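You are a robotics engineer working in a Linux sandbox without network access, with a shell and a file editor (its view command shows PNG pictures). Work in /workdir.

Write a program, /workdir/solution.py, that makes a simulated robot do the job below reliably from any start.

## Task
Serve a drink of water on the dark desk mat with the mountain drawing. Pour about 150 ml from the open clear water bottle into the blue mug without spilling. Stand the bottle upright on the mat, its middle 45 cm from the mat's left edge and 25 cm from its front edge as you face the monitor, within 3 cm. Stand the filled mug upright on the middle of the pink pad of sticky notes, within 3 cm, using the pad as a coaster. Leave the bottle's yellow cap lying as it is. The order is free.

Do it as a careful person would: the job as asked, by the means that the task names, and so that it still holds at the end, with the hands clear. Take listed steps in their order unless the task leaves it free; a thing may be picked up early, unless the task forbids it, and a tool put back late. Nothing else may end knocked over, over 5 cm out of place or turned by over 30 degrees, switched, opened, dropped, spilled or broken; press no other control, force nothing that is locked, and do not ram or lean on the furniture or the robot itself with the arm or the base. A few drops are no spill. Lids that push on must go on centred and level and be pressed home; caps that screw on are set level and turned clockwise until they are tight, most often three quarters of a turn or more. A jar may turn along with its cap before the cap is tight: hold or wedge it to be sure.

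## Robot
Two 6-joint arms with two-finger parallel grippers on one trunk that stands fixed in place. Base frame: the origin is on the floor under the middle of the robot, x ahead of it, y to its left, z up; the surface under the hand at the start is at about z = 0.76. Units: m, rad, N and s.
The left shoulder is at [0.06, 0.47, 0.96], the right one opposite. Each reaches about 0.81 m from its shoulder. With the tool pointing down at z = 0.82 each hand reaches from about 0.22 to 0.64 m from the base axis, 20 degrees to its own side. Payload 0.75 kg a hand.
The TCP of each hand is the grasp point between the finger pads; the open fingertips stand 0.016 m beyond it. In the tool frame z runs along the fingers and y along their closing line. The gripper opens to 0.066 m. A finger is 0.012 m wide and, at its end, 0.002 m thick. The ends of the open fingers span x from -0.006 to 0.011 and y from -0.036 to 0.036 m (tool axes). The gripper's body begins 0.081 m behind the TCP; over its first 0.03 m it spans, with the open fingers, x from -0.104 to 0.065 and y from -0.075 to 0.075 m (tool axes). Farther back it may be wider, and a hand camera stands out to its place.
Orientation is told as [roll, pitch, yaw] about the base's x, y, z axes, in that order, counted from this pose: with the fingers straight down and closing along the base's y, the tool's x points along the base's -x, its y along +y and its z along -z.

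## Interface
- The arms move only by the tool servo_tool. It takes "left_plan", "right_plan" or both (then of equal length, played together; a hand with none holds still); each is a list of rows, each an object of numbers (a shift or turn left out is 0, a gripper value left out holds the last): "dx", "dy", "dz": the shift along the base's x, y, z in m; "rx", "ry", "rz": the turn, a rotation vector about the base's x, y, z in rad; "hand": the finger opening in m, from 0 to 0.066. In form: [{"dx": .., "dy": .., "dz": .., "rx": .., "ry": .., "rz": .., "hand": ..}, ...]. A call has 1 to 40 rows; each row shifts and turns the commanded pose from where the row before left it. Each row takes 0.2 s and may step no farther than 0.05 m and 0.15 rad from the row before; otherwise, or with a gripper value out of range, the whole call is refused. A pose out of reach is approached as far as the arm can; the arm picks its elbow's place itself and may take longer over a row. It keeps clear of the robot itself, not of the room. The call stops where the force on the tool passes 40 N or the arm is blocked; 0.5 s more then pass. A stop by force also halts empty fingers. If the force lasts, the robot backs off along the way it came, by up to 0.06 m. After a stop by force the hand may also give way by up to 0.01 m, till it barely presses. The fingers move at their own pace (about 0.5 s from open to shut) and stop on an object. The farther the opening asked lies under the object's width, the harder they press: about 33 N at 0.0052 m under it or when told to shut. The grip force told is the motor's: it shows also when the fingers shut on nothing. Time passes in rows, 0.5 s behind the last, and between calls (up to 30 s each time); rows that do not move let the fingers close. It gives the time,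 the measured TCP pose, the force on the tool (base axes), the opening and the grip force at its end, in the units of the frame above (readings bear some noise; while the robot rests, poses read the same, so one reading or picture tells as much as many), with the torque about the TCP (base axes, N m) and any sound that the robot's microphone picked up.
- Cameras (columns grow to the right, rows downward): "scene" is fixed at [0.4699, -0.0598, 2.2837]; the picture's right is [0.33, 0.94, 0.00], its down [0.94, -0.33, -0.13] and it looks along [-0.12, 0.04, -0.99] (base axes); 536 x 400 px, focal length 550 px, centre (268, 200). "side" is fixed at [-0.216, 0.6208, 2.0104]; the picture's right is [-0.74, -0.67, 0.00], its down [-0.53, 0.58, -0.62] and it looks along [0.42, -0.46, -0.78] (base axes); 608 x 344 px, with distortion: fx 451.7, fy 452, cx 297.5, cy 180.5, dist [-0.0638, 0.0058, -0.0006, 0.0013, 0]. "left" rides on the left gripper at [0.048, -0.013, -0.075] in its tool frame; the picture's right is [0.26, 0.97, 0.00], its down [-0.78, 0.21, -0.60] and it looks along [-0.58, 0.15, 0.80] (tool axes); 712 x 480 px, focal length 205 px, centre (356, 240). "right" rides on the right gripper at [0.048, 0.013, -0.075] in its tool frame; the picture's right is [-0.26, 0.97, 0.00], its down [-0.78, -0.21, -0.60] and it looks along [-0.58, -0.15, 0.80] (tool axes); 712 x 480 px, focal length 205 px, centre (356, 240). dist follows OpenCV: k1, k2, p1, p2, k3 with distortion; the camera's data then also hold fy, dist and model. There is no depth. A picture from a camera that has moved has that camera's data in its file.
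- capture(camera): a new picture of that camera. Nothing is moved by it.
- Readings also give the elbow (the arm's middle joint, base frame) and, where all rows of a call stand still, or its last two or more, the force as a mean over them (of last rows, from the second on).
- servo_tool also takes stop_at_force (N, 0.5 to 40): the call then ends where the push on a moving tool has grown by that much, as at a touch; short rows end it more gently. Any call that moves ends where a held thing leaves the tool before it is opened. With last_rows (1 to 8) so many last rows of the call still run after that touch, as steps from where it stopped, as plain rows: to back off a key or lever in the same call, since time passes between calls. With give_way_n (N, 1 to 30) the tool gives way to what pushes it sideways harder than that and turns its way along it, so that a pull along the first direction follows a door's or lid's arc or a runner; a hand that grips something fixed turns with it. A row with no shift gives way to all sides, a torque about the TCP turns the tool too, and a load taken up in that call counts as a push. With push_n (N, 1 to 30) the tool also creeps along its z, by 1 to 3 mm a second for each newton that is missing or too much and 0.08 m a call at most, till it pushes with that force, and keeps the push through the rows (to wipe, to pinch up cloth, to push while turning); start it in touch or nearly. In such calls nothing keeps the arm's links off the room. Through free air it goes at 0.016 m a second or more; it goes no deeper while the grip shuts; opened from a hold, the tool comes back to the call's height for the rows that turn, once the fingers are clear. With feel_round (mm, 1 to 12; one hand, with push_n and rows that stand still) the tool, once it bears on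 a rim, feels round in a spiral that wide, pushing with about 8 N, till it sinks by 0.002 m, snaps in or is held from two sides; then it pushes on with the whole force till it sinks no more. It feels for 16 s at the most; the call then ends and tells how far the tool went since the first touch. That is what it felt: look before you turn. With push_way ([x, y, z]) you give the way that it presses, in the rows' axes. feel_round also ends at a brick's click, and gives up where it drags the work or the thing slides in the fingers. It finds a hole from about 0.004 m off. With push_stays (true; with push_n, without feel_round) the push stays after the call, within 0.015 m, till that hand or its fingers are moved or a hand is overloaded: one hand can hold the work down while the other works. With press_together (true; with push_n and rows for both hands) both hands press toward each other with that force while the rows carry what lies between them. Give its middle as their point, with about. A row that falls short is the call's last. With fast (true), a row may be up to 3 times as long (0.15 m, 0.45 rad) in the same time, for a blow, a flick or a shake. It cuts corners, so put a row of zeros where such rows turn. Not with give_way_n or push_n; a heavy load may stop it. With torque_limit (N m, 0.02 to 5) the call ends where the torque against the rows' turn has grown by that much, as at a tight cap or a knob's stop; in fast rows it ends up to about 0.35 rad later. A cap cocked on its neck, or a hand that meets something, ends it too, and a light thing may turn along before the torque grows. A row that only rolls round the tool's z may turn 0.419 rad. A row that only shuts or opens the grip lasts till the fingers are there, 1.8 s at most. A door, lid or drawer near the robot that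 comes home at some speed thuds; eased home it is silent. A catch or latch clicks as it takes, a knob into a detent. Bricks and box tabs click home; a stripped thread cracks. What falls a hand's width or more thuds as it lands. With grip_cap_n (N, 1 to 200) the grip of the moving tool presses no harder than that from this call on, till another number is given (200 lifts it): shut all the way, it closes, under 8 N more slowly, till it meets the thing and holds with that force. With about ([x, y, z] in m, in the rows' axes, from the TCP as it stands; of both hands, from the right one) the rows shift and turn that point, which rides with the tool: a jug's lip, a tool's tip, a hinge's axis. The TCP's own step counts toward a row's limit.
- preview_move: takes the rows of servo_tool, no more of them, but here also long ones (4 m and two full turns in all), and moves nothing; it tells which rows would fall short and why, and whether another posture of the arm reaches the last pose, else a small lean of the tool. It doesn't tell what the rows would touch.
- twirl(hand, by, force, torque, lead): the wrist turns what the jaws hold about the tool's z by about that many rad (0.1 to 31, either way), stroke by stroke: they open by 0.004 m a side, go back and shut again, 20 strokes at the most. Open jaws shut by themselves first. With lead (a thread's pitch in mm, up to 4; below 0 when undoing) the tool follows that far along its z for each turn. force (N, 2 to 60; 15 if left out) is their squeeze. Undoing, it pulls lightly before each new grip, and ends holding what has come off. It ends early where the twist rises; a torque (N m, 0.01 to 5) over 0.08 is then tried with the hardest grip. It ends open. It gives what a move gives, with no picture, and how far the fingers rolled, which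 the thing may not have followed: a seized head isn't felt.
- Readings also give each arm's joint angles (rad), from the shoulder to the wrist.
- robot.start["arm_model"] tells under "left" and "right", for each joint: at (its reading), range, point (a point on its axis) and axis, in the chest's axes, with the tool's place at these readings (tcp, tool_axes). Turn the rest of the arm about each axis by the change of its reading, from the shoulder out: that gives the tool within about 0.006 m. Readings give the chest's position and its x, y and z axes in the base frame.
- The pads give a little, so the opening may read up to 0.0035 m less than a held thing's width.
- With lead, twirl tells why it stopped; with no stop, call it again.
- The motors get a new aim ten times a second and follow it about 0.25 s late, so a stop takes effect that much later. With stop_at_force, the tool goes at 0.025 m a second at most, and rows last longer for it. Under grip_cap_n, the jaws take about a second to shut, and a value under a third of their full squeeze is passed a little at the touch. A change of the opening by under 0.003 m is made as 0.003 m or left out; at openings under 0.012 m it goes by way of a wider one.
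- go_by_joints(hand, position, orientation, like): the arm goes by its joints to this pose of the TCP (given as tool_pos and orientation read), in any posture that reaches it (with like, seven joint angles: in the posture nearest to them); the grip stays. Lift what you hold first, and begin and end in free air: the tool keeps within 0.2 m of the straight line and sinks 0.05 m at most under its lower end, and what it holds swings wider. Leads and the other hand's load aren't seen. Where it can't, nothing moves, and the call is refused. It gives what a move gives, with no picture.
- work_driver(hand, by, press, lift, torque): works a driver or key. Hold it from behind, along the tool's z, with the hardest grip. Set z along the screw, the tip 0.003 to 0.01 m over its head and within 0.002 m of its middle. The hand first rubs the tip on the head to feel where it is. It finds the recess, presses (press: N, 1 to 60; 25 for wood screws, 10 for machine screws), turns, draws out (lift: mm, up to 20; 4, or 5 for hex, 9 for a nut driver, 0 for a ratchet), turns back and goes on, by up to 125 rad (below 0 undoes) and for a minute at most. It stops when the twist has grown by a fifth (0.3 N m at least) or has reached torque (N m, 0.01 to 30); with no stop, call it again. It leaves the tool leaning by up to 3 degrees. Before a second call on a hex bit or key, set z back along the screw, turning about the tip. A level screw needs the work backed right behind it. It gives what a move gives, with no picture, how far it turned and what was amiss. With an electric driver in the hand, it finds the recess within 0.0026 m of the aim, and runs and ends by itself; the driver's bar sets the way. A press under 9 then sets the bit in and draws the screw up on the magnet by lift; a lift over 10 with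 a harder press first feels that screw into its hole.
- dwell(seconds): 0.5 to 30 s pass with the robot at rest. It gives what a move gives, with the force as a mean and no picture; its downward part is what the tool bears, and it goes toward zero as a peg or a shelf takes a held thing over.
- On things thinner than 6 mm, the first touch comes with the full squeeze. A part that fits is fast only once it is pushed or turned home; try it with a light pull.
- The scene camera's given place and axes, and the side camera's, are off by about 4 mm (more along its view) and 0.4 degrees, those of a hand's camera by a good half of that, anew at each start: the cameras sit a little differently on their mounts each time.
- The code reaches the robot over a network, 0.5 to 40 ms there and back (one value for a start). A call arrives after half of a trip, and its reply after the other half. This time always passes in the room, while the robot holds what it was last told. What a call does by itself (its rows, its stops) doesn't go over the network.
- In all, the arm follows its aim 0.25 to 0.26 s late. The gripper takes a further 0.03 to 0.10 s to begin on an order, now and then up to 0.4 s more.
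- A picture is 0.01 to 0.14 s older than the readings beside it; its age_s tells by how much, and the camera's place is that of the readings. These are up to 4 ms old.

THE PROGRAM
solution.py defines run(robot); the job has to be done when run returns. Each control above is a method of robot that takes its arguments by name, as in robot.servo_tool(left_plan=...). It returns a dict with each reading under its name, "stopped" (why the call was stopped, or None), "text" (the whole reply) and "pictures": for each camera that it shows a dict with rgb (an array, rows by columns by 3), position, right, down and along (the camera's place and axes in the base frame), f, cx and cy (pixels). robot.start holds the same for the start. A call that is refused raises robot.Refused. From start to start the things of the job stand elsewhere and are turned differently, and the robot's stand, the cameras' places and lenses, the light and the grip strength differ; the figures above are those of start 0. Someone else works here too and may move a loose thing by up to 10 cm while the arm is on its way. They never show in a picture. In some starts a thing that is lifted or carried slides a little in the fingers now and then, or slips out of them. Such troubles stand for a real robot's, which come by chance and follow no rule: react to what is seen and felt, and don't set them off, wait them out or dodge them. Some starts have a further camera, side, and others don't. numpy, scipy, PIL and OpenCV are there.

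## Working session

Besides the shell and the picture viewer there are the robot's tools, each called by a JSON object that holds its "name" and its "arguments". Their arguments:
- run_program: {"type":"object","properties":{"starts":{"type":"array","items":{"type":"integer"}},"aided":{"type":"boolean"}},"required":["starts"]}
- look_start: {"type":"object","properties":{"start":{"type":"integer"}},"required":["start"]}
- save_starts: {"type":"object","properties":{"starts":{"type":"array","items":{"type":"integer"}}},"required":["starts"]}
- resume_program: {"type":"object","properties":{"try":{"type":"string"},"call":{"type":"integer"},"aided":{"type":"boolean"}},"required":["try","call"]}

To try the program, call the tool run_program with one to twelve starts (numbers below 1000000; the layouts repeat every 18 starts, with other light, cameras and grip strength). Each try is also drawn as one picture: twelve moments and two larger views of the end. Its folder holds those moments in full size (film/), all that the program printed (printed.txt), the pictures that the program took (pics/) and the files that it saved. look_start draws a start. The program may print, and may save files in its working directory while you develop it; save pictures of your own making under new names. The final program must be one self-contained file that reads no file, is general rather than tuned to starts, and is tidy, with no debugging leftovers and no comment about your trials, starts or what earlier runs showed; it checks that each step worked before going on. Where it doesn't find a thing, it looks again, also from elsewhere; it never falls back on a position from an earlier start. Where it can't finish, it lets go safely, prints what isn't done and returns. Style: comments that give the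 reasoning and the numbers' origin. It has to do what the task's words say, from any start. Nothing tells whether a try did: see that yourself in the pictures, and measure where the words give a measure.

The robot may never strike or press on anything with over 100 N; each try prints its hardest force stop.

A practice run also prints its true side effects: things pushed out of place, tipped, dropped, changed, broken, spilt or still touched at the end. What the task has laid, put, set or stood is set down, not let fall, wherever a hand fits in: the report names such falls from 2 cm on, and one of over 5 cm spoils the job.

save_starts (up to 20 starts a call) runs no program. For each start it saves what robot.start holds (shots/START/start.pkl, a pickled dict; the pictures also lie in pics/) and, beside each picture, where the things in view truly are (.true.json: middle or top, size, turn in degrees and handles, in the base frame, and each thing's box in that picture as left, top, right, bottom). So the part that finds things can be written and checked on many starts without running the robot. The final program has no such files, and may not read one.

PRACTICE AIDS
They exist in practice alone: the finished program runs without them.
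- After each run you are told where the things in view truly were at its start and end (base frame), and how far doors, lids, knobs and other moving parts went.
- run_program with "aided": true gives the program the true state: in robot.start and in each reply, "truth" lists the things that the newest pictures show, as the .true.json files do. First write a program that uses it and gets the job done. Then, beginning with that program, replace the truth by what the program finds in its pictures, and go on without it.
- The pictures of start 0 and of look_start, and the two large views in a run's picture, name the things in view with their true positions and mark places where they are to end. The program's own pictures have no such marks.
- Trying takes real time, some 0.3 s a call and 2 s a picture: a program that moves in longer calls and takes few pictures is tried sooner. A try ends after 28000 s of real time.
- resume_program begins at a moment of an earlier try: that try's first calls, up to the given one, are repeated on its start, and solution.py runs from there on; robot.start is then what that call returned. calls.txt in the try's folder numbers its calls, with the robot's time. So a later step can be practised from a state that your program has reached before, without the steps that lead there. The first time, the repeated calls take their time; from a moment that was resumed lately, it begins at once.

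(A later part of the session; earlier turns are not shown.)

{"name": "run_program", "arguments": {"starts": [1008,1009,1010,1011,1012,1013,1014,1015,1016,1017,1018,1019], "aided": false}}

```text
start 1008: the program ran to its end; ended at 207 s after 180 calls; force stops 0; side effects: none; picture: runs/010_start1008/film.png
truly, at the start (base frame, m): water bottle middle [0.477, -0.094, 0.87], turned -170.0 degrees; mug middle [0.422, 0.262, 0.811], turned 90.0 degrees; desk mat top [0.37, -0.04, 0.763], turned -90.0 degrees; sticky notes middle [0.276, 0.046, 0.768], turned -82.0 degrees; amplifier volume knob middle [0.591, 0.232, 0.902], turned to 0.0 degrees (shut 0.0, open 270.0); amplifier valve middle [0.67, 0.196, 0.966], turned -90.0 degrees; desk mat middle [0.41, -0.055, 0.762], turned -90.0 degrees; valve amplifier middle [0.677, 0.258, 0.906], turned -90.0 degrees; remote control middle [0.628, 0.144, 0.826], turned -90.0 degrees; wooden lid middle [0.64, 0.375, 0.837], turned -90.0 degrees; portable drive middle [0.682, 0.128, 0.895], turned -90.0 degrees; wooden card box middle [0.64, 0.375, 0.824], turned -90.0 degrees; organiser tray middle [0.647, 0.144, 0.825], turned -90.0 degrees; lid middle [0.35, -0.28, 0.77], turned -90.0 degrees; headphone level knob middle [0.584, -0.266, 0.942], turned to 0.0 degrees (shut 0.0, open 270.0); stylus middle [0.685, 0.311, 0.816], turned -88.0 degrees
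truly, at the end (base frame, m): water bottle middle [0.461, -0.056, 0.87], turned -167.0 degrees; mug middle [0.275, 0.057, 0.821], turned 75.0 degrees; desk mat top [0.37, -0.04, 0.763], turned -90.0 degrees; sticky notes middle [0.276, 0.046, 0.768], turned -82.0 degrees; mini computer middle [0.686, -0.447, 0.961], turned -91.0 degrees; drive dock middle [0.686, -0.448, 0.894], turned -91.0 degrees; headphones middle [0.766, -0.608, 0.992], turned 4.0 degrees; media keypad middle [0.636, -0.499, 0.768], turned -89.0 degrees; headphone level knob middle [0.584, -0.266, 0.942], turned to 0.0 degrees (shut 0.0, open 270.0); speaker middle [0.728, -0.831, 1.058], turned -117.0 degrees; wireless charger middle [0.569, -0.362, 0.77], turned -89.0 degrees; watch puck middle [0.545, -0.326, 0.793], turned to 0.0 degrees (shut 0.0, open 88.0); headphone charging cradle middle [0.766, -0.608, 0.884], turned -90.0 degrees; lid middle [0.35, -0.28, 0.77], turned -90.0 degrees
truly, parts that move: amplifier volume knob turns from 0 (shut) to 270 (open) degrees: 0 at the start, 0 to 0 on the way, 0 at the end; headphone level knob turns from 0 (shut) to 270 (open) degrees: 0 at the start, 0 to 0 on the way, 0 at the end; monitor screen turns from 0 (shut) to 14 (open) degrees: -0 at the start, -0 to -0 on the way, -0 at the end; computer power button slides from 0 (shut) to 2 (open) mm: -0 at the start, -0 to -0 on the way, -0 at the end; laptop lid turns from 0 (shut) to 125 (open) degrees: 0 at the start, 0 to 0 on the way, 0 at the end; amplifier power switch turns from 0 (shut) to 34 (open) degrees: -0 at the start, -0 to -0 on the way, -0 at the end; amplifier gain switch turns from 0 (shut) to 34 (open) degrees: -0 at the start, -0 to -0 on the way, -0 at the end; screen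 standby button slides from 0 (shut) to 2 (open) mm: -0 at the start, -0 to -0 on the way, -0 at the end
Setback: the mug is not where it was.
The mug now stands at [0.453 0.168].
The mug holds 154 ml.
Done: the drink is served.

start 1009: the program ran to its end; ended at 212 s after 186 calls; force stops 0; side effects: none; picture: runs/010_start1009/film.png
truly, at the start (base frame, m): water bottle middle [0.471, -0.089, 0.87], turned 41.0 degrees; mug middle [0.416, 0.06, 0.811], turned 90.0 degrees; desk mat top [0.37, -0.04, 0.763], turned -90.0 degrees; sticky notes middle [0.27, 0.002, 0.768], turned 152.0 degrees; headphone level knob middle [0.584, -0.266, 0.942], turned to 0.0 degrees (shut 0.0, open 270.0); lid middle [0.35, -0.28, 0.77], turned -90.0 degrees; amplifier volume knob middle [0.591, 0.232, 0.902], turned to 0.0 degrees (shut 0.0, open 270.0); desk mat middle [0.411, -0.054, 0.762], turned -90.0 degrees; amplifier valve middle [0.67, 0.196, 0.966], turned -90.0 degrees; headphone amplifier middle [0.67, -0.236, 0.94], turned -90.0 degrees; watch puck middle [0.545, -0.326, 0.793], turned to 0.0 degrees (shut 0.0, open 88.0); remote control middle [0.628, 0.144, 0.826], turned -90.0 degrees; audio converter middle [0.671, -0.233, 0.897], turned -90.0 degrees; remote control middle [0.628, -0.104, 0.826], turned -90.0 degrees; portable drive middle [0.682, 0.129, 0.895], turned -90.0 degrees; valve amplifier middle [0.677, 0.258, 0.906], turned -90.0 degrees
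truly, at the end (base frame, m): water bottle middle [0.461, -0.055, 0.87], turned 43.0 degrees; mug middle [0.271, 0.01, 0.821], turned 96.0 degrees; desk mat top [0.37, -0.04, 0.763], turned -90.0 degrees; sticky notes middle [0.27, 0.001, 0.768], turned 152.0 degrees; mini computer middle [0.686, -0.447, 0.961], turned -91.0 degrees; drive dock middle [0.686, -0.448, 0.894], turned -91.0 degrees; media keypad middle [0.636, -0.499, 0.768], turned -89.0 degrees; headphone level knob middle [0.584, -0.266, 0.942], turned to 0.0 degrees (shut 0.0, open 270.0); headphones middle [0.766, -0.608, 0.992], turned 4.0 degrees; wireless charger middle [0.569, -0.362, 0.77], turned -89.0 degrees; watch puck middle [0.545, -0.326, 0.793], turned to 0.0 degrees (shut 0.0, open 88.0); lid middle [0.35, -0.28, 0.77], turned -90.0 degrees; speaker middle [0.728, -0.831, 1.058], turned -117.0 degrees
truly, parts that move: headphone level knob turns from 0 (shut) to 270 (open) degrees: 0 at the start, 0 to 0 on the way, 0 at the end; amplifier volume knob turns from 0 (shut) to 270 (open) degrees: 0 at the start, 0 to 0 on the way, 0 at the end; watch puck turns from 0 (shut) to 88 (open) degrees: 0 at the start, 0 to 0 on the way, 0 at the end; monitor screen turns from 0 (shut) to 14 (open) degrees: -0 at the start, -0 to -0 on the way, -0 at the end; computer power button slides from 0 (shut) to 2 (open) mm: -0 at the start, -0 to -0 on the way, -0 at the end; amplifier gain switch turns from 0 (shut) to 34 (open) degrees: -0 at the start, -0 to -0 on the way, -0 at the end; screen standby button slides from 0 (shut) to 2 (open) mm: -0 at the start, -0 to -0 on the way, -0 at the end; mute button slides from 0 (shut) to 2 (open) mm: -0 at the start, -0 to -0 on the way, -0 at the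 end
Setback: the mug is not where it was.
The mug now stands at [0.509 0.033].
The mug holds 154 ml.
Done: the drink is served.

start 1010: the program ran to its end; ended at 271 s after 214 calls; force stops 0; side effects: none; picture: runs/010_start1010/film.png
truly, at the start (base frame, m): water bottle middle [0.472, -0.081, 0.87], turned 12.0 degrees; mug middle [0.469, 0.087, 0.811], turned 90.0 degrees; desk mat top [0.42, 0.01, 0.763], turned -90.0 degrees; sticky notes middle [0.357, 0.04, 0.768], turned -163.0 degrees; lid middle [0.4, -0.23, 0.77], turned -90.0 degrees; desk mat middle [0.461, -0.004, 0.762], turned -90.0 degrees; headphone level knob middle [0.634, -0.216, 0.942], turned to 0.0 degrees (shut 0.0, open 270.0); input button middle [0.642, -0.216, 0.898], slid to -0.0 (shut 0.0, open 0.002); amplifier volume knob middle [0.641, 0.282, 0.902], turned to 0.0 degrees (shut 0.0, open 270.0)
truly, at the end (base frame, m): water bottle middle [0.515, -0.007, 0.87], turned 34.0 degrees; mug middle [0.361, 0.049, 0.821], turned 100.0 degrees; desk mat top [0.42, 0.01, 0.763], turned -90.0 degrees; sticky notes middle [0.357, 0.04, 0.768], turned -163.0 degrees; mini computer middle [0.736, -0.397, 0.961], turned -91.0 degrees; speaker middle [0.778, -0.781, 1.058], turned -117.0 degrees
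truly, parts that move: headphone level knob turns from 0 (shut) to 270 (open) degrees: 0 at the start, 0 to 0 on the way, 0 at the end; input button slides from 0 (shut) to 2 (open) mm: -0 at the start, -0 to -0 on the way, -0 at the end; amplifier volume knob turns from 0 (shut) to 270 (open) degrees: 0 at the start, 0 to 0 on the way, 0 at the end; screen standby button slides from 0 (shut) to 2 (open) mm: -0 at the start, -0 to -0 on the way, -0 at the end; grey controller pairing button slides from 0 (shut) to 2 (open) mm: -0 at the start, -0 to -0 on the way, -0 at the end; mute button slides from 0 (shut) to 2 (open) mm: -0 at the start, -0 to -0 on the way, -0 at the end; watch puck turns from 0 (shut) to 88 (open) degrees: 0 at the start, 0 to 0 on the way, 0 at the end; computer power button slides from 0 (shut) to 2 (open) mm: -0 at the start, -0 to -0 on the way, -0 at the end
Setback: the bottle has slid in the fingers.
The mug holds 151 ml.
Done: the drink is served.

start 1011: the program ran to its end; ended at 206 s after 183 calls; force stops 0; side effects: none; picture: runs/010_start1011/film.png
truly, at the start (base frame, m): water bottle middle [0.449, -0.285, 0.87], turned -43.0 degrees; mug middle [0.422, 0.116, 0.811], turned 90.0 degrees; desk mat top [0.37, -0.14, 0.763], turned -90.0 degrees; sticky notes middle [0.309, -0.098, 0.768], turned 43.0 degrees; headphone level knob middle [0.584, -0.366, 0.942], turned to 0.0 degrees (shut 0.0, open 270.0); input button middle [0.591, -0.366, 0.898], slid to -0.0 (shut 0.0, open 0.002); lid middle [0.35, -0.38, 0.77], turned -90.0 degrees; desk mat middle [0.41, -0.155, 0.762], turned -90.0 degrees; headphone amplifier middle [0.67, -0.337, 0.94], turned -90.0 degrees; monitor power button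 middle [0.691, -0.396, 1.046], slid to -0.0 (shut 0.0, open 0.002); amplifier volume knob middle [0.591, 0.132, 0.902], turned to 0.0 degrees (shut 0.0, open 270.0); audio converter middle [0.671, -0.333, 0.897], turned -90.0 degrees; watch puck middle [0.545, -0.426, 0.793], turned to 0.0 degrees (shut 0.0, open 88.0); remote control middle [0.628, -0.204, 0.826], turned -90.0 degrees; organiser tray middle [0.646, -0.196, 0.825], turned -90.0 degrees; amplifier valve middle [0.67, 0.096, 0.966], turned -90.0 degrees
truly, at the end (base frame, m): water bottle middle [0.455, -0.153, 0.87], turned -44.0 degrees; mug middle [0.307, -0.09, 0.821], turned 101.0 degrees; desk mat top [0.37, -0.14, 0.763], turned -90.0 degrees; sticky notes middle [0.309, -0.099, 0.768], turned 43.0 degrees; mini computer middle [0.686, -0.547, 0.961], turned -91.0 degrees; headphone level knob middle [0.584, -0.366, 0.942], turned to 0.0 degrees (shut 0.0, open 270.0); drive dock middle [0.686, -0.548, 0.894], turned -91.0 degrees; watch puck middle [0.545, -0.426, 0.793], turned to 0.0 degrees (shut 0.0, open 88.0); lid middle [0.35, -0.38, 0.77], turned -90.0 degrees; wireless charger middle [0.569, -0.462, 0.77], turned -89.0 degrees; monitor power button middle [0.691, -0.396, 1.046], slid to -0.0 (shut 0.0, open 0.002); headphone amplifier middle [0.67, -0.337, 0.94], turned -90.0 degrees; headphones middle [0.766, -0.708, 0.992], turned 4.0 degrees; audio converter middle [0.671, -0.333, 0.897], turned -90.0 degrees; headphone charging cradle middle [0.766, -0.708, 0.884], turned -90.0 degrees
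truly, parts that move: headphone level knob turns from 0 (shut) to 270 (open) degrees: 0 at the start, 0 to 0 on the way, 0 at the end; input button slides from 0 (shut) to 2 (open) mm: -0 at the start, -0 to -0 on the way, -0 at the end; monitor power button slides from 0 (shut) to 2 (open) mm: -0 at the start, -0 to -0 on the way, -0 at the end; amplifier volume knob turns from 0 (shut) to 270 (open) degrees: 0 at the start, 0 to 0 on the way, 0 at the end; watch puck turns from 0 (shut) to 88 (open) degrees: 0 at the start, 0 to 0 on the way, 0 at the end; monitor screen turns from 0 (shut) to 14 (open) degrees: -0 at the start, -0 to -0 on the way, -0 at the end; computer power button slides from 0 (shut) to 2 (open) mm: -0 at the start, -0 to -0 on the way, -0 at the end; laptop lid turns from 0 (shut) to 125 (open) degrees: 0 at the start, 0 to 0 on the way, 0 at the end
Setback: the mug is not where it was.
The mug now stands at [0.352 0.15 ].
The mug holds 151 ml.
Done: the drink is served.

start 1012: the program ran to its end; ended at 339 s after 253 calls; force stops 4, the hardest at 40 N; side effects: none; picture: runs/010_start1012/film.png
truly, at the start (base frame, m): water bottle middle [0.331, -0.184, 0.87], turned 122.0 degrees; mug middle [0.396, 0.203, 0.811], turned 90.0 degrees; desk mat top [0.37, -0.04, 0.763], turned -90.0 degrees; sticky notes middle [0.347, -0.081, 0.768], turned -83.0 degrees; headphone level knob middle [0.584, -0.266, 0.942], turned to 0.0 degrees (shut 0.0, open 270.0); lid middle [0.35, -0.28, 0.77], turned -90.0 degrees; desk mat middle [0.41, -0.055, 0.762], turned -90.0 degrees; amplifier volume knob middle [0.591, 0.232, 0.902], turned to 0.0 degrees (shut 0.0, open 270.0); input button middle [0.591, -0.266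, 0.898], slid to -0.0 (shut 0.0, open 0.002); computer power button middle [0.589, -0.385, 0.979], slid to -0.0 (shut 0.0, open 0.002); amplifier valve middle [0.67, 0.196, 0.966], turned -90.0 degrees; headphone amplifier middle [0.67, -0.237, 0.94], turned -90.0 degrees; remote control middle [0.628, -0.104, 0.826], turned -90.0 degrees; watch puck middle [0.545, -0.326, 0.793], turned to 0.0 degrees (shut 0.0, open 88.0); audio converter middle [0.671, -0.233, 0.897], turned -90.0 degrees; remote control middle [0.628, 0.144, 0.826], turned -90.0 degrees
truly, at the end (base frame, m): water bottle middle [0.461, -0.056, 0.87], turned 75.0 degrees; mug middle [0.344, -0.065, 0.821], turned 99.0 degrees; desk mat top [0.37, -0.04, 0.763], turned -90.0 degrees; sticky notes middle [0.347, -0.081, 0.768], turned -83.0 degrees; computer power button middle [0.589, -0.385, 0.979], slid to -0.0 (shut 0.0, open 0.002); mini computer middle [0.686, -0.447, 0.961], turned -91.0 degrees; next track key middle [0.628, -0.523, 0.785], slid to -0.0 (shut 0.0, open 0.003); play key middle [0.628, -0.499, 0.785], slid to -0.0 (shut 0.0, open 0.003); drive dock middle [0.686, -0.448, 0.894], turned -91.0 degrees; previous track key middle [0.628, -0.475, 0.785], slid to -0.0 (shut 0.0, open 0.003); media keypad middle [0.636, -0.499, 0.768], turned -89.0 degrees; headphones middle [0.766, -0.608, 0.992], turned 4.0 degrees; speaker middle [0.728, -0.831, 1.058], turned -117.0 degrees; headphone level knob middle [0.584, -0.266, 0.942], turned to 0.0 degrees (shut 0.0, open 270.0); wireless charger middle [0.569, -0.362, 0.77], turned -89.0 degrees; watch puck middle [0.545, -0.326, 0.793], turned to 0.0 degrees (shut 0.0, open 88.0)
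truly, parts that move: headphone level knob turns from 0 (shut) to 270 (open) degrees: 0 at the start, 0 to 0 on the way, 0 at the end; amplifier volume knob turns from 0 (shut) to 270 (open) degrees: 0 at the start, 0 to 0 on the way, 0 at the end; input button slides from 0 (shut) to 2 (open) mm: -0 at the start, -0 to -0 on the way, -0 at the end; computer power button slides from 0 (shut) to 2 (open) mm: -0 at the start, -0 to -0 on the way, -0 at the end; watch puck turns from 0 (shut) to 88 (open) degrees: 0 at the start, 0 to 0 on the way, 0 at the end; monitor screen turns from 0 (shut) to 14 (open) degrees: -0 at the start, -0 to -0 on the way, -0 at the end; laptop lid turns from 0 (shut) to 125 (open) degrees: 0 at the start, 0 to 0 on the way, 0 at the end; amplifier gain switch turns from 0 (shut) to 34 (open) degrees: -0 at the start, -0 to -0 on the way, -0 at the end
The cap now stands at [ 0.351 -0.282].
Setback: stopped in row 7 (right hand): the force on the tool passed its limit at 40 N (the readings are from after the stop); the commanded pose is now the measured one.
The mug holds 156 ml.
Done: the drink is served.

start 1013: the program ran to its end; ended at 196 s after 168 calls; force stops 0; side effects: none; picture: runs/010_start1013/film.png
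truly, at the start (base frame, m): water bottle middle [0.447, -0.249, 0.87], turned 123.0 degrees; mug middle [0.433, 0.039, 0.811], turned 90.0 degrees; desk mat top [0.37, -0.14, 0.763], turned -90.0 degrees; sticky notes middle [0.271, -0.089, 0.768], turned 48.0 degrees; amplifier volume knob middle [0.591, 0.132, 0.902], turned to 0.0 degrees (shut 0.0, open 270.0); desk mat middle [0.41, -0.155, 0.762], turned -90.0 degrees; headphone level knob middle [0.584, -0.366, 0.942], turned to 0.0 degrees (shut 0.0, open 270.0); amplifier valve middle [0.67, 0.096, 0.966], turned -90.0 degrees; lid middle [0.35, -0.38, 0.77], turned -90.0 degrees; remote control middle [0.628, 0.044, 0.826], turned -90.0 degrees; portable drive middle [0.682, 0.028, 0.895], turned -90.0 degrees; valve amplifier middle [0.677, 0.158, 0.906], turned -90.0 degrees; organiser tray middle [0.647, 0.044, 0.825], turned -90.0 degrees; monitor screen middle [0.689, -0.07, 1.184], turned to -0.0 degrees (shut 0.0, open 14.0)
truly, at the end (base frame, m): water bottle middle [0.458, -0.158, 0.87], turned 152.0 degrees; mug middle [0.274, -0.075, 0.821], turned 84.0 degrees; desk mat top [0.37, -0.14, 0.763], turned -90.0 degrees; sticky notes middle [0.271, -0.089, 0.768], turned 48.0 degrees; mini computer middle [0.686, -0.547, 0.961], turned -91.0 degrees; headphone level knob middle [0.584, -0.366, 0.942], turned to 0.0 degrees (shut 0.0, open 270.0); drive dock middle [0.686, -0.548, 0.894], turned -91.0 degrees; watch puck middle [0.545, -0.426, 0.793], turned to 0.0 degrees (shut 0.0, open 88.0); lid middle [0.35, -0.38, 0.77], turned -90.0 degrees; wireless charger middle [0.569, -0.462, 0.77], turned -89.0 degrees; monitor power button middle [0.691, -0.396, 1.046], slid to -0.0 (shut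 0.0, open 0.002); media keypad middle [0.636, -0.599, 0.768], turned -89.0 degrees; headphone amplifier middle [0.67, -0.337, 0.94], turned -90.0 degrees; headphones middle [0.766, -0.708, 0.992], turned 4.0 degrees; audio converter middle [0.671, -0.333, 0.897], turned -90.0 degrees; headphone charging cradle middle [0.766, -0.708, 0.884], turned -90.0 degrees
truly, parts that move: amplifier volume knob turns from 0 (shut) to 270 (open) degrees: 0 at the start, 0 to 0 on the way, 0 at the end; headphone level knob turns from 0 (shut) to 270 (open) degrees: 0 at the start, 0 to 0 on the way, 0 at the end; monitor screen turns from 0 (shut) to 14 (open) degrees: -0 at the start, -0 to -0 on the way, -0 at the end; watch puck turns from 0 (shut) to 88 (open) degrees: 0 at the start, 0 to 0 on the way, 0 at the end; computer power button slides from 0 (shut) to 2 (open) mm: -0 at the start, -0 to -0 on the way, -0 at the end; input button slides from 0 (shut) to 2 (open) mm: -0 at the start, -0 to -0 on the way, -0 at the end; screen standby button slides from 0 (shut) to 2 (open) mm: -0 at the start, -0 to -0 on the way, -0 at the end; mute button slides from 0 (shut) to 2 (open) mm: -0 at the start, -0 to -0 on the way, -0 at the end
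The mug holds 147 ml.
Done: the drink is served.

start 1014: the program ran to its end; ended at 209 s after 175 calls; force stops 0; side effects: none; picture: runs/010_start1014/film.png
truly, at the start (base frame, m): water bottle middle [0.477, -0.164, 0.87], turned 119.0 degrees; mug middle [0.405, 0.204, 0.811], turned 90.0 degrees; desk mat top [0.37, -0.04, 0.763], turned -90.0 degrees; sticky notes middle [0.255, -0.085, 0.768], turned -20.0 degrees; amplifier volume knob middle [0.591, 0.232, 0.902], turned to 0.0 degrees (shut 0.0, open 270.0); amplifier valve middle [0.67, 0.196, 0.966], turned -90.0 degrees; desk mat middle [0.41, -0.055, 0.762], turned -90.0 degrees; remote control middle [0.628, 0.144, 0.826], turned -90.0 degrees; speaker middle [0.728, -0.831, 1.058], turned -117.0 degrees; monitor screen middle [0.689, 0.03, 1.184], turned to -0.0 degrees (shut 0.0, open 14.0); valve amplifier middle [0.677, 0.258, 0.906], turned -90.0 degrees; portable drive middle [0.682, 0.128, 0.895], turned -90.0 degrees; organiser tray middle [0.647, 0.144, 0.825], turned -90.0 degrees; mini computer middle [0.686, -0.447, 0.961], turned -91.0 degrees
truly, at the end (base frame, m): water bottle middle [0.462, -0.049, 0.87], turned 155.0 degrees; mug middle [0.256, -0.072, 0.821], turned 98.0 degrees; desk mat top [0.37, -0.04, 0.763], turned -90.0 degrees; sticky notes middle [0.255, -0.085, 0.768], turned -20.0 degrees; mini computer middle [0.686, -0.447, 0.961], turned -91.0 degrees; drive dock middle [0.686, -0.448, 0.894], turned -91.0 degrees; headphones middle [0.766, -0.608, 0.992], turned 4.0 degrees; speaker middle [0.728, -0.831, 1.058], turned -117.0 degrees; headphone level knob middle [0.584, -0.266, 0.942], turned to 0.0 degrees (shut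 0.0, open 270.0); wireless charger middle [0.569, -0.362, 0.77], turned -89.0 degrees; watch puck middle [0.545, -0.326, 0.793], turned to 0.0 degrees (shut 0.0, open 88.0); lid middle [0.35, -0.28, 0.77], turned -90.0 degrees
truly, parts that move: amplifier volume knob turns from 0 (shut) to 270 (open) degrees: 0 at the start, 0 to 0 on the way, 0 at the end; monitor screen turns from 0 (shut) to 14 (open) degrees: -0 at the start, -0 to -0 on the way, -0 at the end; computer power button slides from 0 (shut) to 2 (open) mm: -0 at the start, -0 to -0 on the way, -0 at the end; laptop lid turns from 0 (shut) to 125 (open) degrees: 0 at the start, 0 to 0 on the way, 0 at the end; amplifier gain switch turns from 0 (shut) to 34 (open) degrees: -0 at the start, -0 to -0 on the way, -0 at the end; amplifier power switch turns from 0 (shut) to 34 (open) degrees: -0 at the start, -0 to -0 on the way, -0 at the end; screen standby button slides from 0 (shut) to 2 (open) mm: -0 at the start, -0 to -0 on the way, -0 at the end; headphone level knob turns from 0 (shut) to 270 (open) degrees: 0 at the start, 0 to 0 on the way, 0 at the end
Setback: the mug is not where it was.
The mug now stands at [0.353 0.134].
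The mug holds 143 ml.
Done: the drink is served.

start 1015: the program ran to its end; ended at 198 s after 165 calls; force stops 0; side effects: none; picture: runs/010_start1015/film.png
truly, at the start (base frame, m): water bottle middle [0.513, -0.109, 0.87], turned 20.0 degrees; mug middle [0.331, 0.159, 0.811], turned 90.0 degrees; desk mat top [0.37, 0.06, 0.763], turned -90.0 degrees; sticky notes middle [0.297, -0.006, 0.768], turned -79.0 degrees; amplifier volume knob middle [0.591, 0.332, 0.902], turned to 0.0 degrees (shut 0.0, open 270.0); amplifier valve middle [0.67, 0.296, 0.966], turned -90.0 degrees; desk mat middle [0.411, 0.045, 0.762], turned -90.0 degrees; remote control middle [0.628, 0.244, 0.826], turned -90.0 degrees; portable drive middle [0.682, 0.228, 0.895], turned -90.0 degrees; monitor screen middle [0.689, 0.13, 1.184], turned to -0.0 degrees (shut 0.0, open 14.0); speaker middle [0.728, -0.731, 1.058], turned -117.0 degrees; valve amplifier middle [0.677, 0.358, 0.906], turned -90.0 degrees; organiser tray middle [0.647, 0.244, 0.825], turned -90.0 degrees; game controller middle [0.695, 0.108, 0.918], turned -84.0 degrees; monitor turntable middle [0.747, 0.122, 1.011], turned to 0.0 degrees (shut 0.0, open 6.0); monitor middle [0.708, 0.108, 0.879], turned -91.0 degrees
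truly, at the end (base frame, m): water bottle middle [0.469, 0.041, 0.87], turned 23.0 degrees; mug middle [0.295, 0.006, 0.821], turned 96.0 degrees; desk mat top [0.37, 0.06, 0.763], turned -90.0 degrees; sticky notes middle [0.297, -0.006, 0.768], turned -79.0 degrees; speaker middle [0.728, -0.731, 1.058], turned -117.0 degrees; mini computer middle [0.686, -0.347, 0.961], turned -91.0 degrees; headphones middle [0.766, -0.508, 0.992], turned 4.0 degrees; speaker stand middle [0.726, -0.727, 0.838], turned -117.0 degrees; drive dock middle [0.686, -0.348, 0.894], turned -91.0 degrees; amplifier volume knob middle [0.591, 0.332, 0.902], turned to 0.0 degrees (shut 0.0, open 270.0); headphone charging cradle middle [0.766, -0.508, 0.884], turned -90.0 degrees
truly, parts that move: amplifier volume knob turns from 0 (shut) to 270 (open) degrees: 0 at the start, 0 to 0 on the way, 0 at the end; monitor screen turns from 0 (shut) to 14 (open) degrees: -0 at the start, -0 to -0 on the way, -0 at the end; monitor turntable turns from 0 (shut) to 6 (open) degrees: 0 at the start, 0 to 0 on the way, 0 at the end; amplifier gain switch turns from 0 (shut) to 34 (open) degrees: -0 at the start, -0 to -0 on the way, -0 at the end; amplifier power switch turns from 0 (shut) to 34 (open) degrees: -0 at the start, -0 to -0 on the way, -0 at the end; headphone level knob turns from 0 (shut) to 270 (open) degrees: 0 at the start, 0 to 0 on the way, 0 at the end; mute button slides from 0 (shut) to 2 (open) mm: -0 at the start, -0 to -0 on the way, -0 at the end; watch puck turns from 0 (shut) to 88 (open) degrees: 0 at the start, 0 to 0 on the way, 0 at the end
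The mug holds 152 ml.
Done: the drink is served.

start 1016: the program ran to its end; ended at 257 s after 208 calls; force stops 0; side effects: none; picture: runs/010_start1016/film.png
truly, at the start (base frame, m): water bottle middle [0.42, -0.34, 0.87], turned -90.0 degrees; mug middle [0.449, 0.067, 0.811], turned 90.0 degrees; desk mat top [0.37, -0.19, 0.763], turned -90.0 degrees; sticky notes middle [0.369, -0.221, 0.768], turned 52.0 degrees; headphone level knob middle [0.584, -0.416, 0.942], turned to 0.0 degrees (shut 0.0, open 270.0); input button middle [0.591, -0.416, 0.898], slid to -0.0 (shut 0.0, open 0.002); headphone amplifier middle [0.67, -0.387, 0.94], turned -90.0 degrees; computer power button middle [0.589, -0.535, 0.979], slid to -0.0 (shut 0.0, open 0.002); audio converter middle [0.671, -0.383, 0.897], turned -90.0 degrees; lid middle [0.35, -0.43, 0.77], turned -90.0 degrees; desk mat middle [0.41, -0.205, 0.762], turned -90.0 degrees; remote control middle [0.628, -0.254, 0.826], turned -90.0 degrees; watch puck middle [0.545, -0.476, 0.793], turned to 0.0 degrees (shut 0.0, open 88.0); amplifier volume knob middle [0.591, 0.082, 0.902], turned to 0.0 degrees (shut 0.0, open 270.0); organiser tray middle [0.646, -0.246, 0.825], turned -90.0 degrees; monitor screen middle [0.689, -0.12, 1.184], turned to -0.0 degrees (shut 0.0, open 14.0)
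truly, at the end (base frame, m): water bottle middle [0.475, -0.203, 0.87], turned -111.0 degrees; mug middle [0.371, -0.21, 0.821], turned 68.0 degrees; desk mat top [0.37, -0.19, 0.763], turned -90.0 degrees; sticky notes middle [0.37, -0.221, 0.768], turned 52.0 degrees; lid middle [0.35, -0.43, 0.77], turned -90.0 degrees; computer power button middle [0.589, -0.535, 0.979], slid to -0.0 (shut 0.0, open 0.002); headphone level knob middle [0.584, -0.416, 0.942], turned to 0.0 degrees (shut 0.0, open 270.0); watch puck middle [0.545, -0.476, 0.793], turned to 0.0 degrees (shut 0.0, open 88.0); wireless charger middle [0.569, -0.512, 0.77], turned -89.0 degrees
truly, parts that move: headphone level knob turns from 0 (shut) to 270 (open) degrees: 0 at the start, 0 to 0 on the way, 0 at the end; input button slides from 0 (shut) to 2 (open) mm: -0 at the start, -0 to -0 on the way, -0 at the end; computer power button slides from 0 (shut) to 2 (open) mm: -0 at the start, -0 to -0 on the way, -0 at the end; watch puck turns from 0 (shut) to 88 (open) degrees: 0 at the start, 0 to 0 on the way, 0 at the end; amplifier volume knob turns from 0 (shut) to 270 (open) degrees: 0 at the start, 0 to 0 on the way, 0 at the end; monitor screen turns from 0 (shut) to 14 (open) degrees: -0 at the start, -0 to -0 on the way, -0 at the end; amplifier gain switch turns from 0 (shut) to 34 (open) degrees: -0 at the start, -0 to -0 on the way, -0 at the end; amplifier power switch turns from 0 (shut) to 34 (open) degrees: -0 at the start, -0 to -0 on the way, -0 at the end
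Setback: the mug is not where it was.
The mug now stands at [0.512 0.069].
The mug holds 151 ml.
Done: the drink is served.

start 1017: the program ran to its end; ended at 234 s after 199 calls; force stops 0; side effects: none; picture: runs/010_start1017/film.png
truly, at the start (base frame, m): water bottle middle [0.409, -0.174, 0.87], turned -158.0 degrees; mug middle [0.495, 0.073, 0.811], turned 90.0 degrees; desk mat top [0.37, -0.09, 0.763], turned -90.0 degrees; sticky notes middle [0.247, -0.191, 0.768], turned 95.0 degrees; desk mat middle [0.411, -0.104, 0.762], turned -90.0 degrees; amplifier volume knob middle [0.591, 0.182, 0.902], turned to 0.0 degrees (shut 0.0, open 270.0); headphone level knob middle [0.584, -0.316, 0.942], turned to 0.0 degrees (shut 0.0, open 270.0); lid middle [0.35, -0.33, 0.77], turned -90.0 degrees; amplifier valve middle [0.67, 0.146, 0.966], turned -90.0 degrees; remote control middle [0.628, 0.094, 0.826], turned -90.0 degrees; monitor screen middle [0.689, -0.02, 1.184], turned to -0.0 degrees (shut 0.0, open 14.0); portable drive middle [0.682, 0.078, 0.895], turned -90.0 degrees; headphone amplifier middle [0.67, -0.286, 0.94], turned -90.0 degrees; organiser tray middle [0.646, 0.094, 0.825], turned -90.0 degrees
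truly, at the end (base frame, m): water bottle middle [0.466, -0.105, 0.87], turned 162.0 degrees; mug middle [0.25, -0.181, 0.821], turned 96.0 degrees; desk mat top [0.37, -0.09, 0.763], turned -90.0 degrees; sticky notes middle [0.247, -0.19, 0.768], turned 96.0 degrees; lid middle [0.35, -0.33, 0.77], turned -90.0 degrees; computer power button middle [0.589, -0.435, 0.979], slid to -0.0 (shut 0.0, open 0.002); headphone level knob middle [0.584, -0.316, 0.942], turned to 0.0 degrees (shut 0.0, open 270.0); watch puck middle [0.545, -0.376, 0.793], turned to 0.0 degrees (shut 0.0, open 88.0); wireless charger middle [0.569, -0.412, 0.77], turned -89.0 degrees
truly, parts that move: amplifier volume knob turns from 0 (shut) to 270 (open) degrees: 0 at the start, 0 to 0 on the way, 0 at the end; headphone level knob turns from 0 (shut) to 270 (open) degrees: 0 at the start, 0 to 0 on the way, 0 at the end; monitor screen turns from 0 (shut) to 14 (open) degrees: -0 at the start, -0 to -0 on the way, -0 at the end; watch puck turns from 0 (shut) to 88 (open) degrees: 0 at the start, 0 to 0 on the way, 0 at the end; computer power button slides from 0 (shut) to 2 (open) mm: -0 at the start, -0 to -0 on the way, -0 at the end; amplifier power switch turns from 0 (shut) to 34 (open) degrees: -0 at the start, -0 to -0 on the way, -0 at the end; mute button slides from 0 (shut) to 2 (open) mm: -0 at the start, -0 to -0 on the way, -0 at the end; amplifier gain switch turns from 0 (shut) to 34 (open) degrees: -0 at the start, -0 to -0 on the way, -0 at the end
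The mug holds 141 ml.
Done: the drink is served.

start 1018: the program ran to its end; ended at 248 s after 213 calls; force stops 0; side effects: none; picture: runs/010_start1018/film.png
truly, at the start (base frame, m): water bottle middle [0.484, -0.207, 0.87], turned 168.0 degrees; mug middle [0.302, 0.194, 0.811], turned 90.0 degrees; desk mat top [0.37, -0.04, 0.763], turned -90.0 degrees; sticky notes middle [0.362, -0.093, 0.768], turned 34.0 degrees; desk mat middle [0.41, -0.055, 0.762], turned -90.0 degrees; amplifier volume knob middle [0.591, 0.232, 0.902], turned to 0.0 degrees (shut 0.0, open 270.0); speaker middle [0.728, -0.831, 1.058], turned -117.0 degrees; amplifier valve middle [0.67, 0.196, 0.966], turned -90.0 degrees; remote control middle [0.628, 0.144, 0.826], turned -90.0 degrees; monitor screen middle [0.689, 0.03, 1.184], turned to -0.0 degrees (shut 0.0, open 14.0); portable drive middle [0.682, 0.128, 0.895], turned -90.0 degrees; organiser tray middle [0.647, 0.144, 0.825], turned -90.0 degrees
truly, at the end (base frame, m): water bottle middle [0.464, -0.058, 0.87], turned 176.0 degrees; mug middle [0.364, -0.082, 0.821], turned 85.0 degrees; desk mat top [0.37, -0.04, 0.763], turned -90.0 degrees; sticky notes middle [0.362, -0.093, 0.768], turned 35.0 degrees; lid middle [0.35, -0.28, 0.77], turned -90.0 degrees
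truly, parts that move: amplifier volume knob turns from 0 (shut) to 270 (open) degrees: 0 at the start, 0 to 0 on the way, 0 at the end; monitor screen turns from 0 (shut) to 14 (open) degrees: -0 at the start, -0 to -0 on the way, -0 at the end; computer power button slides from 0 (shut) to 2 (open) mm: -0 at the start, -0 to -0 on the way, -0 at the end; amplifier gain switch turns from 0 (shut) to 34 (open) degrees: -0 at the start, -0 to -0 on the way, -0 at the end; amplifier power switch turns from 0 (shut) to 34 (open) degrees: -0 at the start, -0 to -0 on the way, -0 at the end; screen standby button slides from 0 (shut) to 2 (open) mm: -0 at the start, -0 to -0 on the way, -0 at the end; headphone level knob turns from 0 (shut) to 270 (open) degrees: 0 at the start, 0 to 0 on the way, 0 at the end; watch puck turns from 0 (shut) to 88 (open) degrees: 0 at the start, 0 to 0 on the way, 0 at the end
The mug holds 147 ml.
Done: the drink is served.

start 1019: the program ran to its end; ended at 240 s after 199 calls; force stops 0; side effects: none; picture: runs/010_start1019/film.png
truly, at the start (base frame, m): water bottle middle [0.478, 0.016, 0.87], turned -145.0 degrees; mug middle [0.424, 0.363, 0.811], turned 90.0 degrees; desk mat top [0.37, 0.06, 0.763], turned -90.0 degrees; sticky notes middle [0.286, -0.087, 0.768], turned 74.0 degrees; speaker middle [0.728, -0.731, 1.058], turned -117.0 degrees; headphones middle [0.766, -0.508, 0.992], turned 4.0 degrees; speaker stand middle [0.726, -0.727, 0.838], turned -117.0 degrees; amplifier volume knob middle [0.591, 0.332, 0.902], turned to 0.0 degrees (shut 0.0, open 270.0); mini computer middle [0.686, -0.347, 0.961], turned -91.0 degrees; headphone charging cradle middle [0.766, -0.508, 0.884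], turned -90.0 degrees; monitor screen middle [0.689, 0.13, 1.184], turned to -0.0 degrees (shut 0.0, open 14.0); drive dock middle [0.686, -0.348, 0.894], turned -91.0 degrees; amplifier valve middle [0.67, 0.296, 0.966], turned -90.0 degrees; desk mat middle [0.411, 0.045, 0.762], turned -90.0 degrees
truly, at the end (base frame, m): water bottle middle [0.463, 0.039, 0.87], turned -135.0 degrees; mug middle [0.287, -0.076, 0.821], turned 86.0 degrees; desk mat top [0.37, 0.06, 0.763], turned -90.0 degrees; sticky notes middle [0.286, -0.088, 0.768], turned 74.0 degrees; speaker middle [0.728, -0.731, 1.058], turned -117.0 degrees; headphones middle [0.766, -0.508, 0.992], turned 4.0 degrees; mini computer middle [0.686, -0.347, 0.961], turned -91.0 degrees; speaker stand middle [0.726, -0.727, 0.838], turned -117.0 degrees; drive dock middle [0.686, -0.348, 0.894], turned -91.0 degrees; amplifier volume knob middle [0.591, 0.332, 0.902], turned to 0.0 degrees (shut 0.0, open 270.0)
truly, parts that move: amplifier volume knob turns from 0 (shut) to 270 (open) degrees: 0 at the start, 0 to 0 on the way, 0 at the end; monitor screen turns from 0 (shut) to 14 (open) degrees: -0 at the start, -0 to -0 on the way, -0 at the end; laptop lid turns from 0 (shut) to 125 (open) degrees: 0 at the start, 0 to 0 on the way, 0 at the end; amplifier gain switch turns from 0 (shut) to 34 (open) degrees: -0 at the start, -0 to -0 on the way, -0 at the end; amplifier power switch turns from 0 (shut) to 34 (open) degrees: -0 at the start, -0 to -0 on the way, -0 at the end; screen standby button slides from 0 (shut) to 2 (open) mm: -0 at the start, -0 to -0 on the way, -0 at the end; headphone level knob turns from 0 (shut) to 270 (open) degrees: 0 at the start, 0 to 0 on the way, 0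 at the end; watch puck turns from 0 (shut) to 88 (open) degrees: 0 at the start, 0 to 0 on the way, 0 at the end
Setback: the mug is not where it was.
The mug now stands at [0.324 0.34 ].
The mug holds 147 ml.
Done: the drink is served.
```

```bash
cd /workdir/runs/010_start1012; ls; ls pics | wc -l; grep -n -i -E "stop|force" calls.txt | cut -c1-300 | head -20; sed -n 1,6p calls.txt | cut -c1-300; cat ../../dev/g1.py
```

```text
calls.txt
film
film.png
pics
printed.txt
solution.py
242
1 3.2 s servo_tool
2 6.5 s servo_tool
3 6.6 s capture
4 7.1 s capture
5 8.3 s capture
6 9.3 s capture
from common import *
import sys
d,L,P=runlog(sys.argv[1]+'/'); ims=[]
for n in map(int,sys.argv[3:]):
    im=pic(P[n])['rgb']; im=(255*(im/255.)**.7).astype(np.uint8); im=cv2.resize(im,(640,432)); cv2.putText(im,str(n),(5,25),0,.8,(255,255,0),2); ims.append(im)
sheet(ims,int(sys.argv[2]),'/workdir/v/a.png')
```

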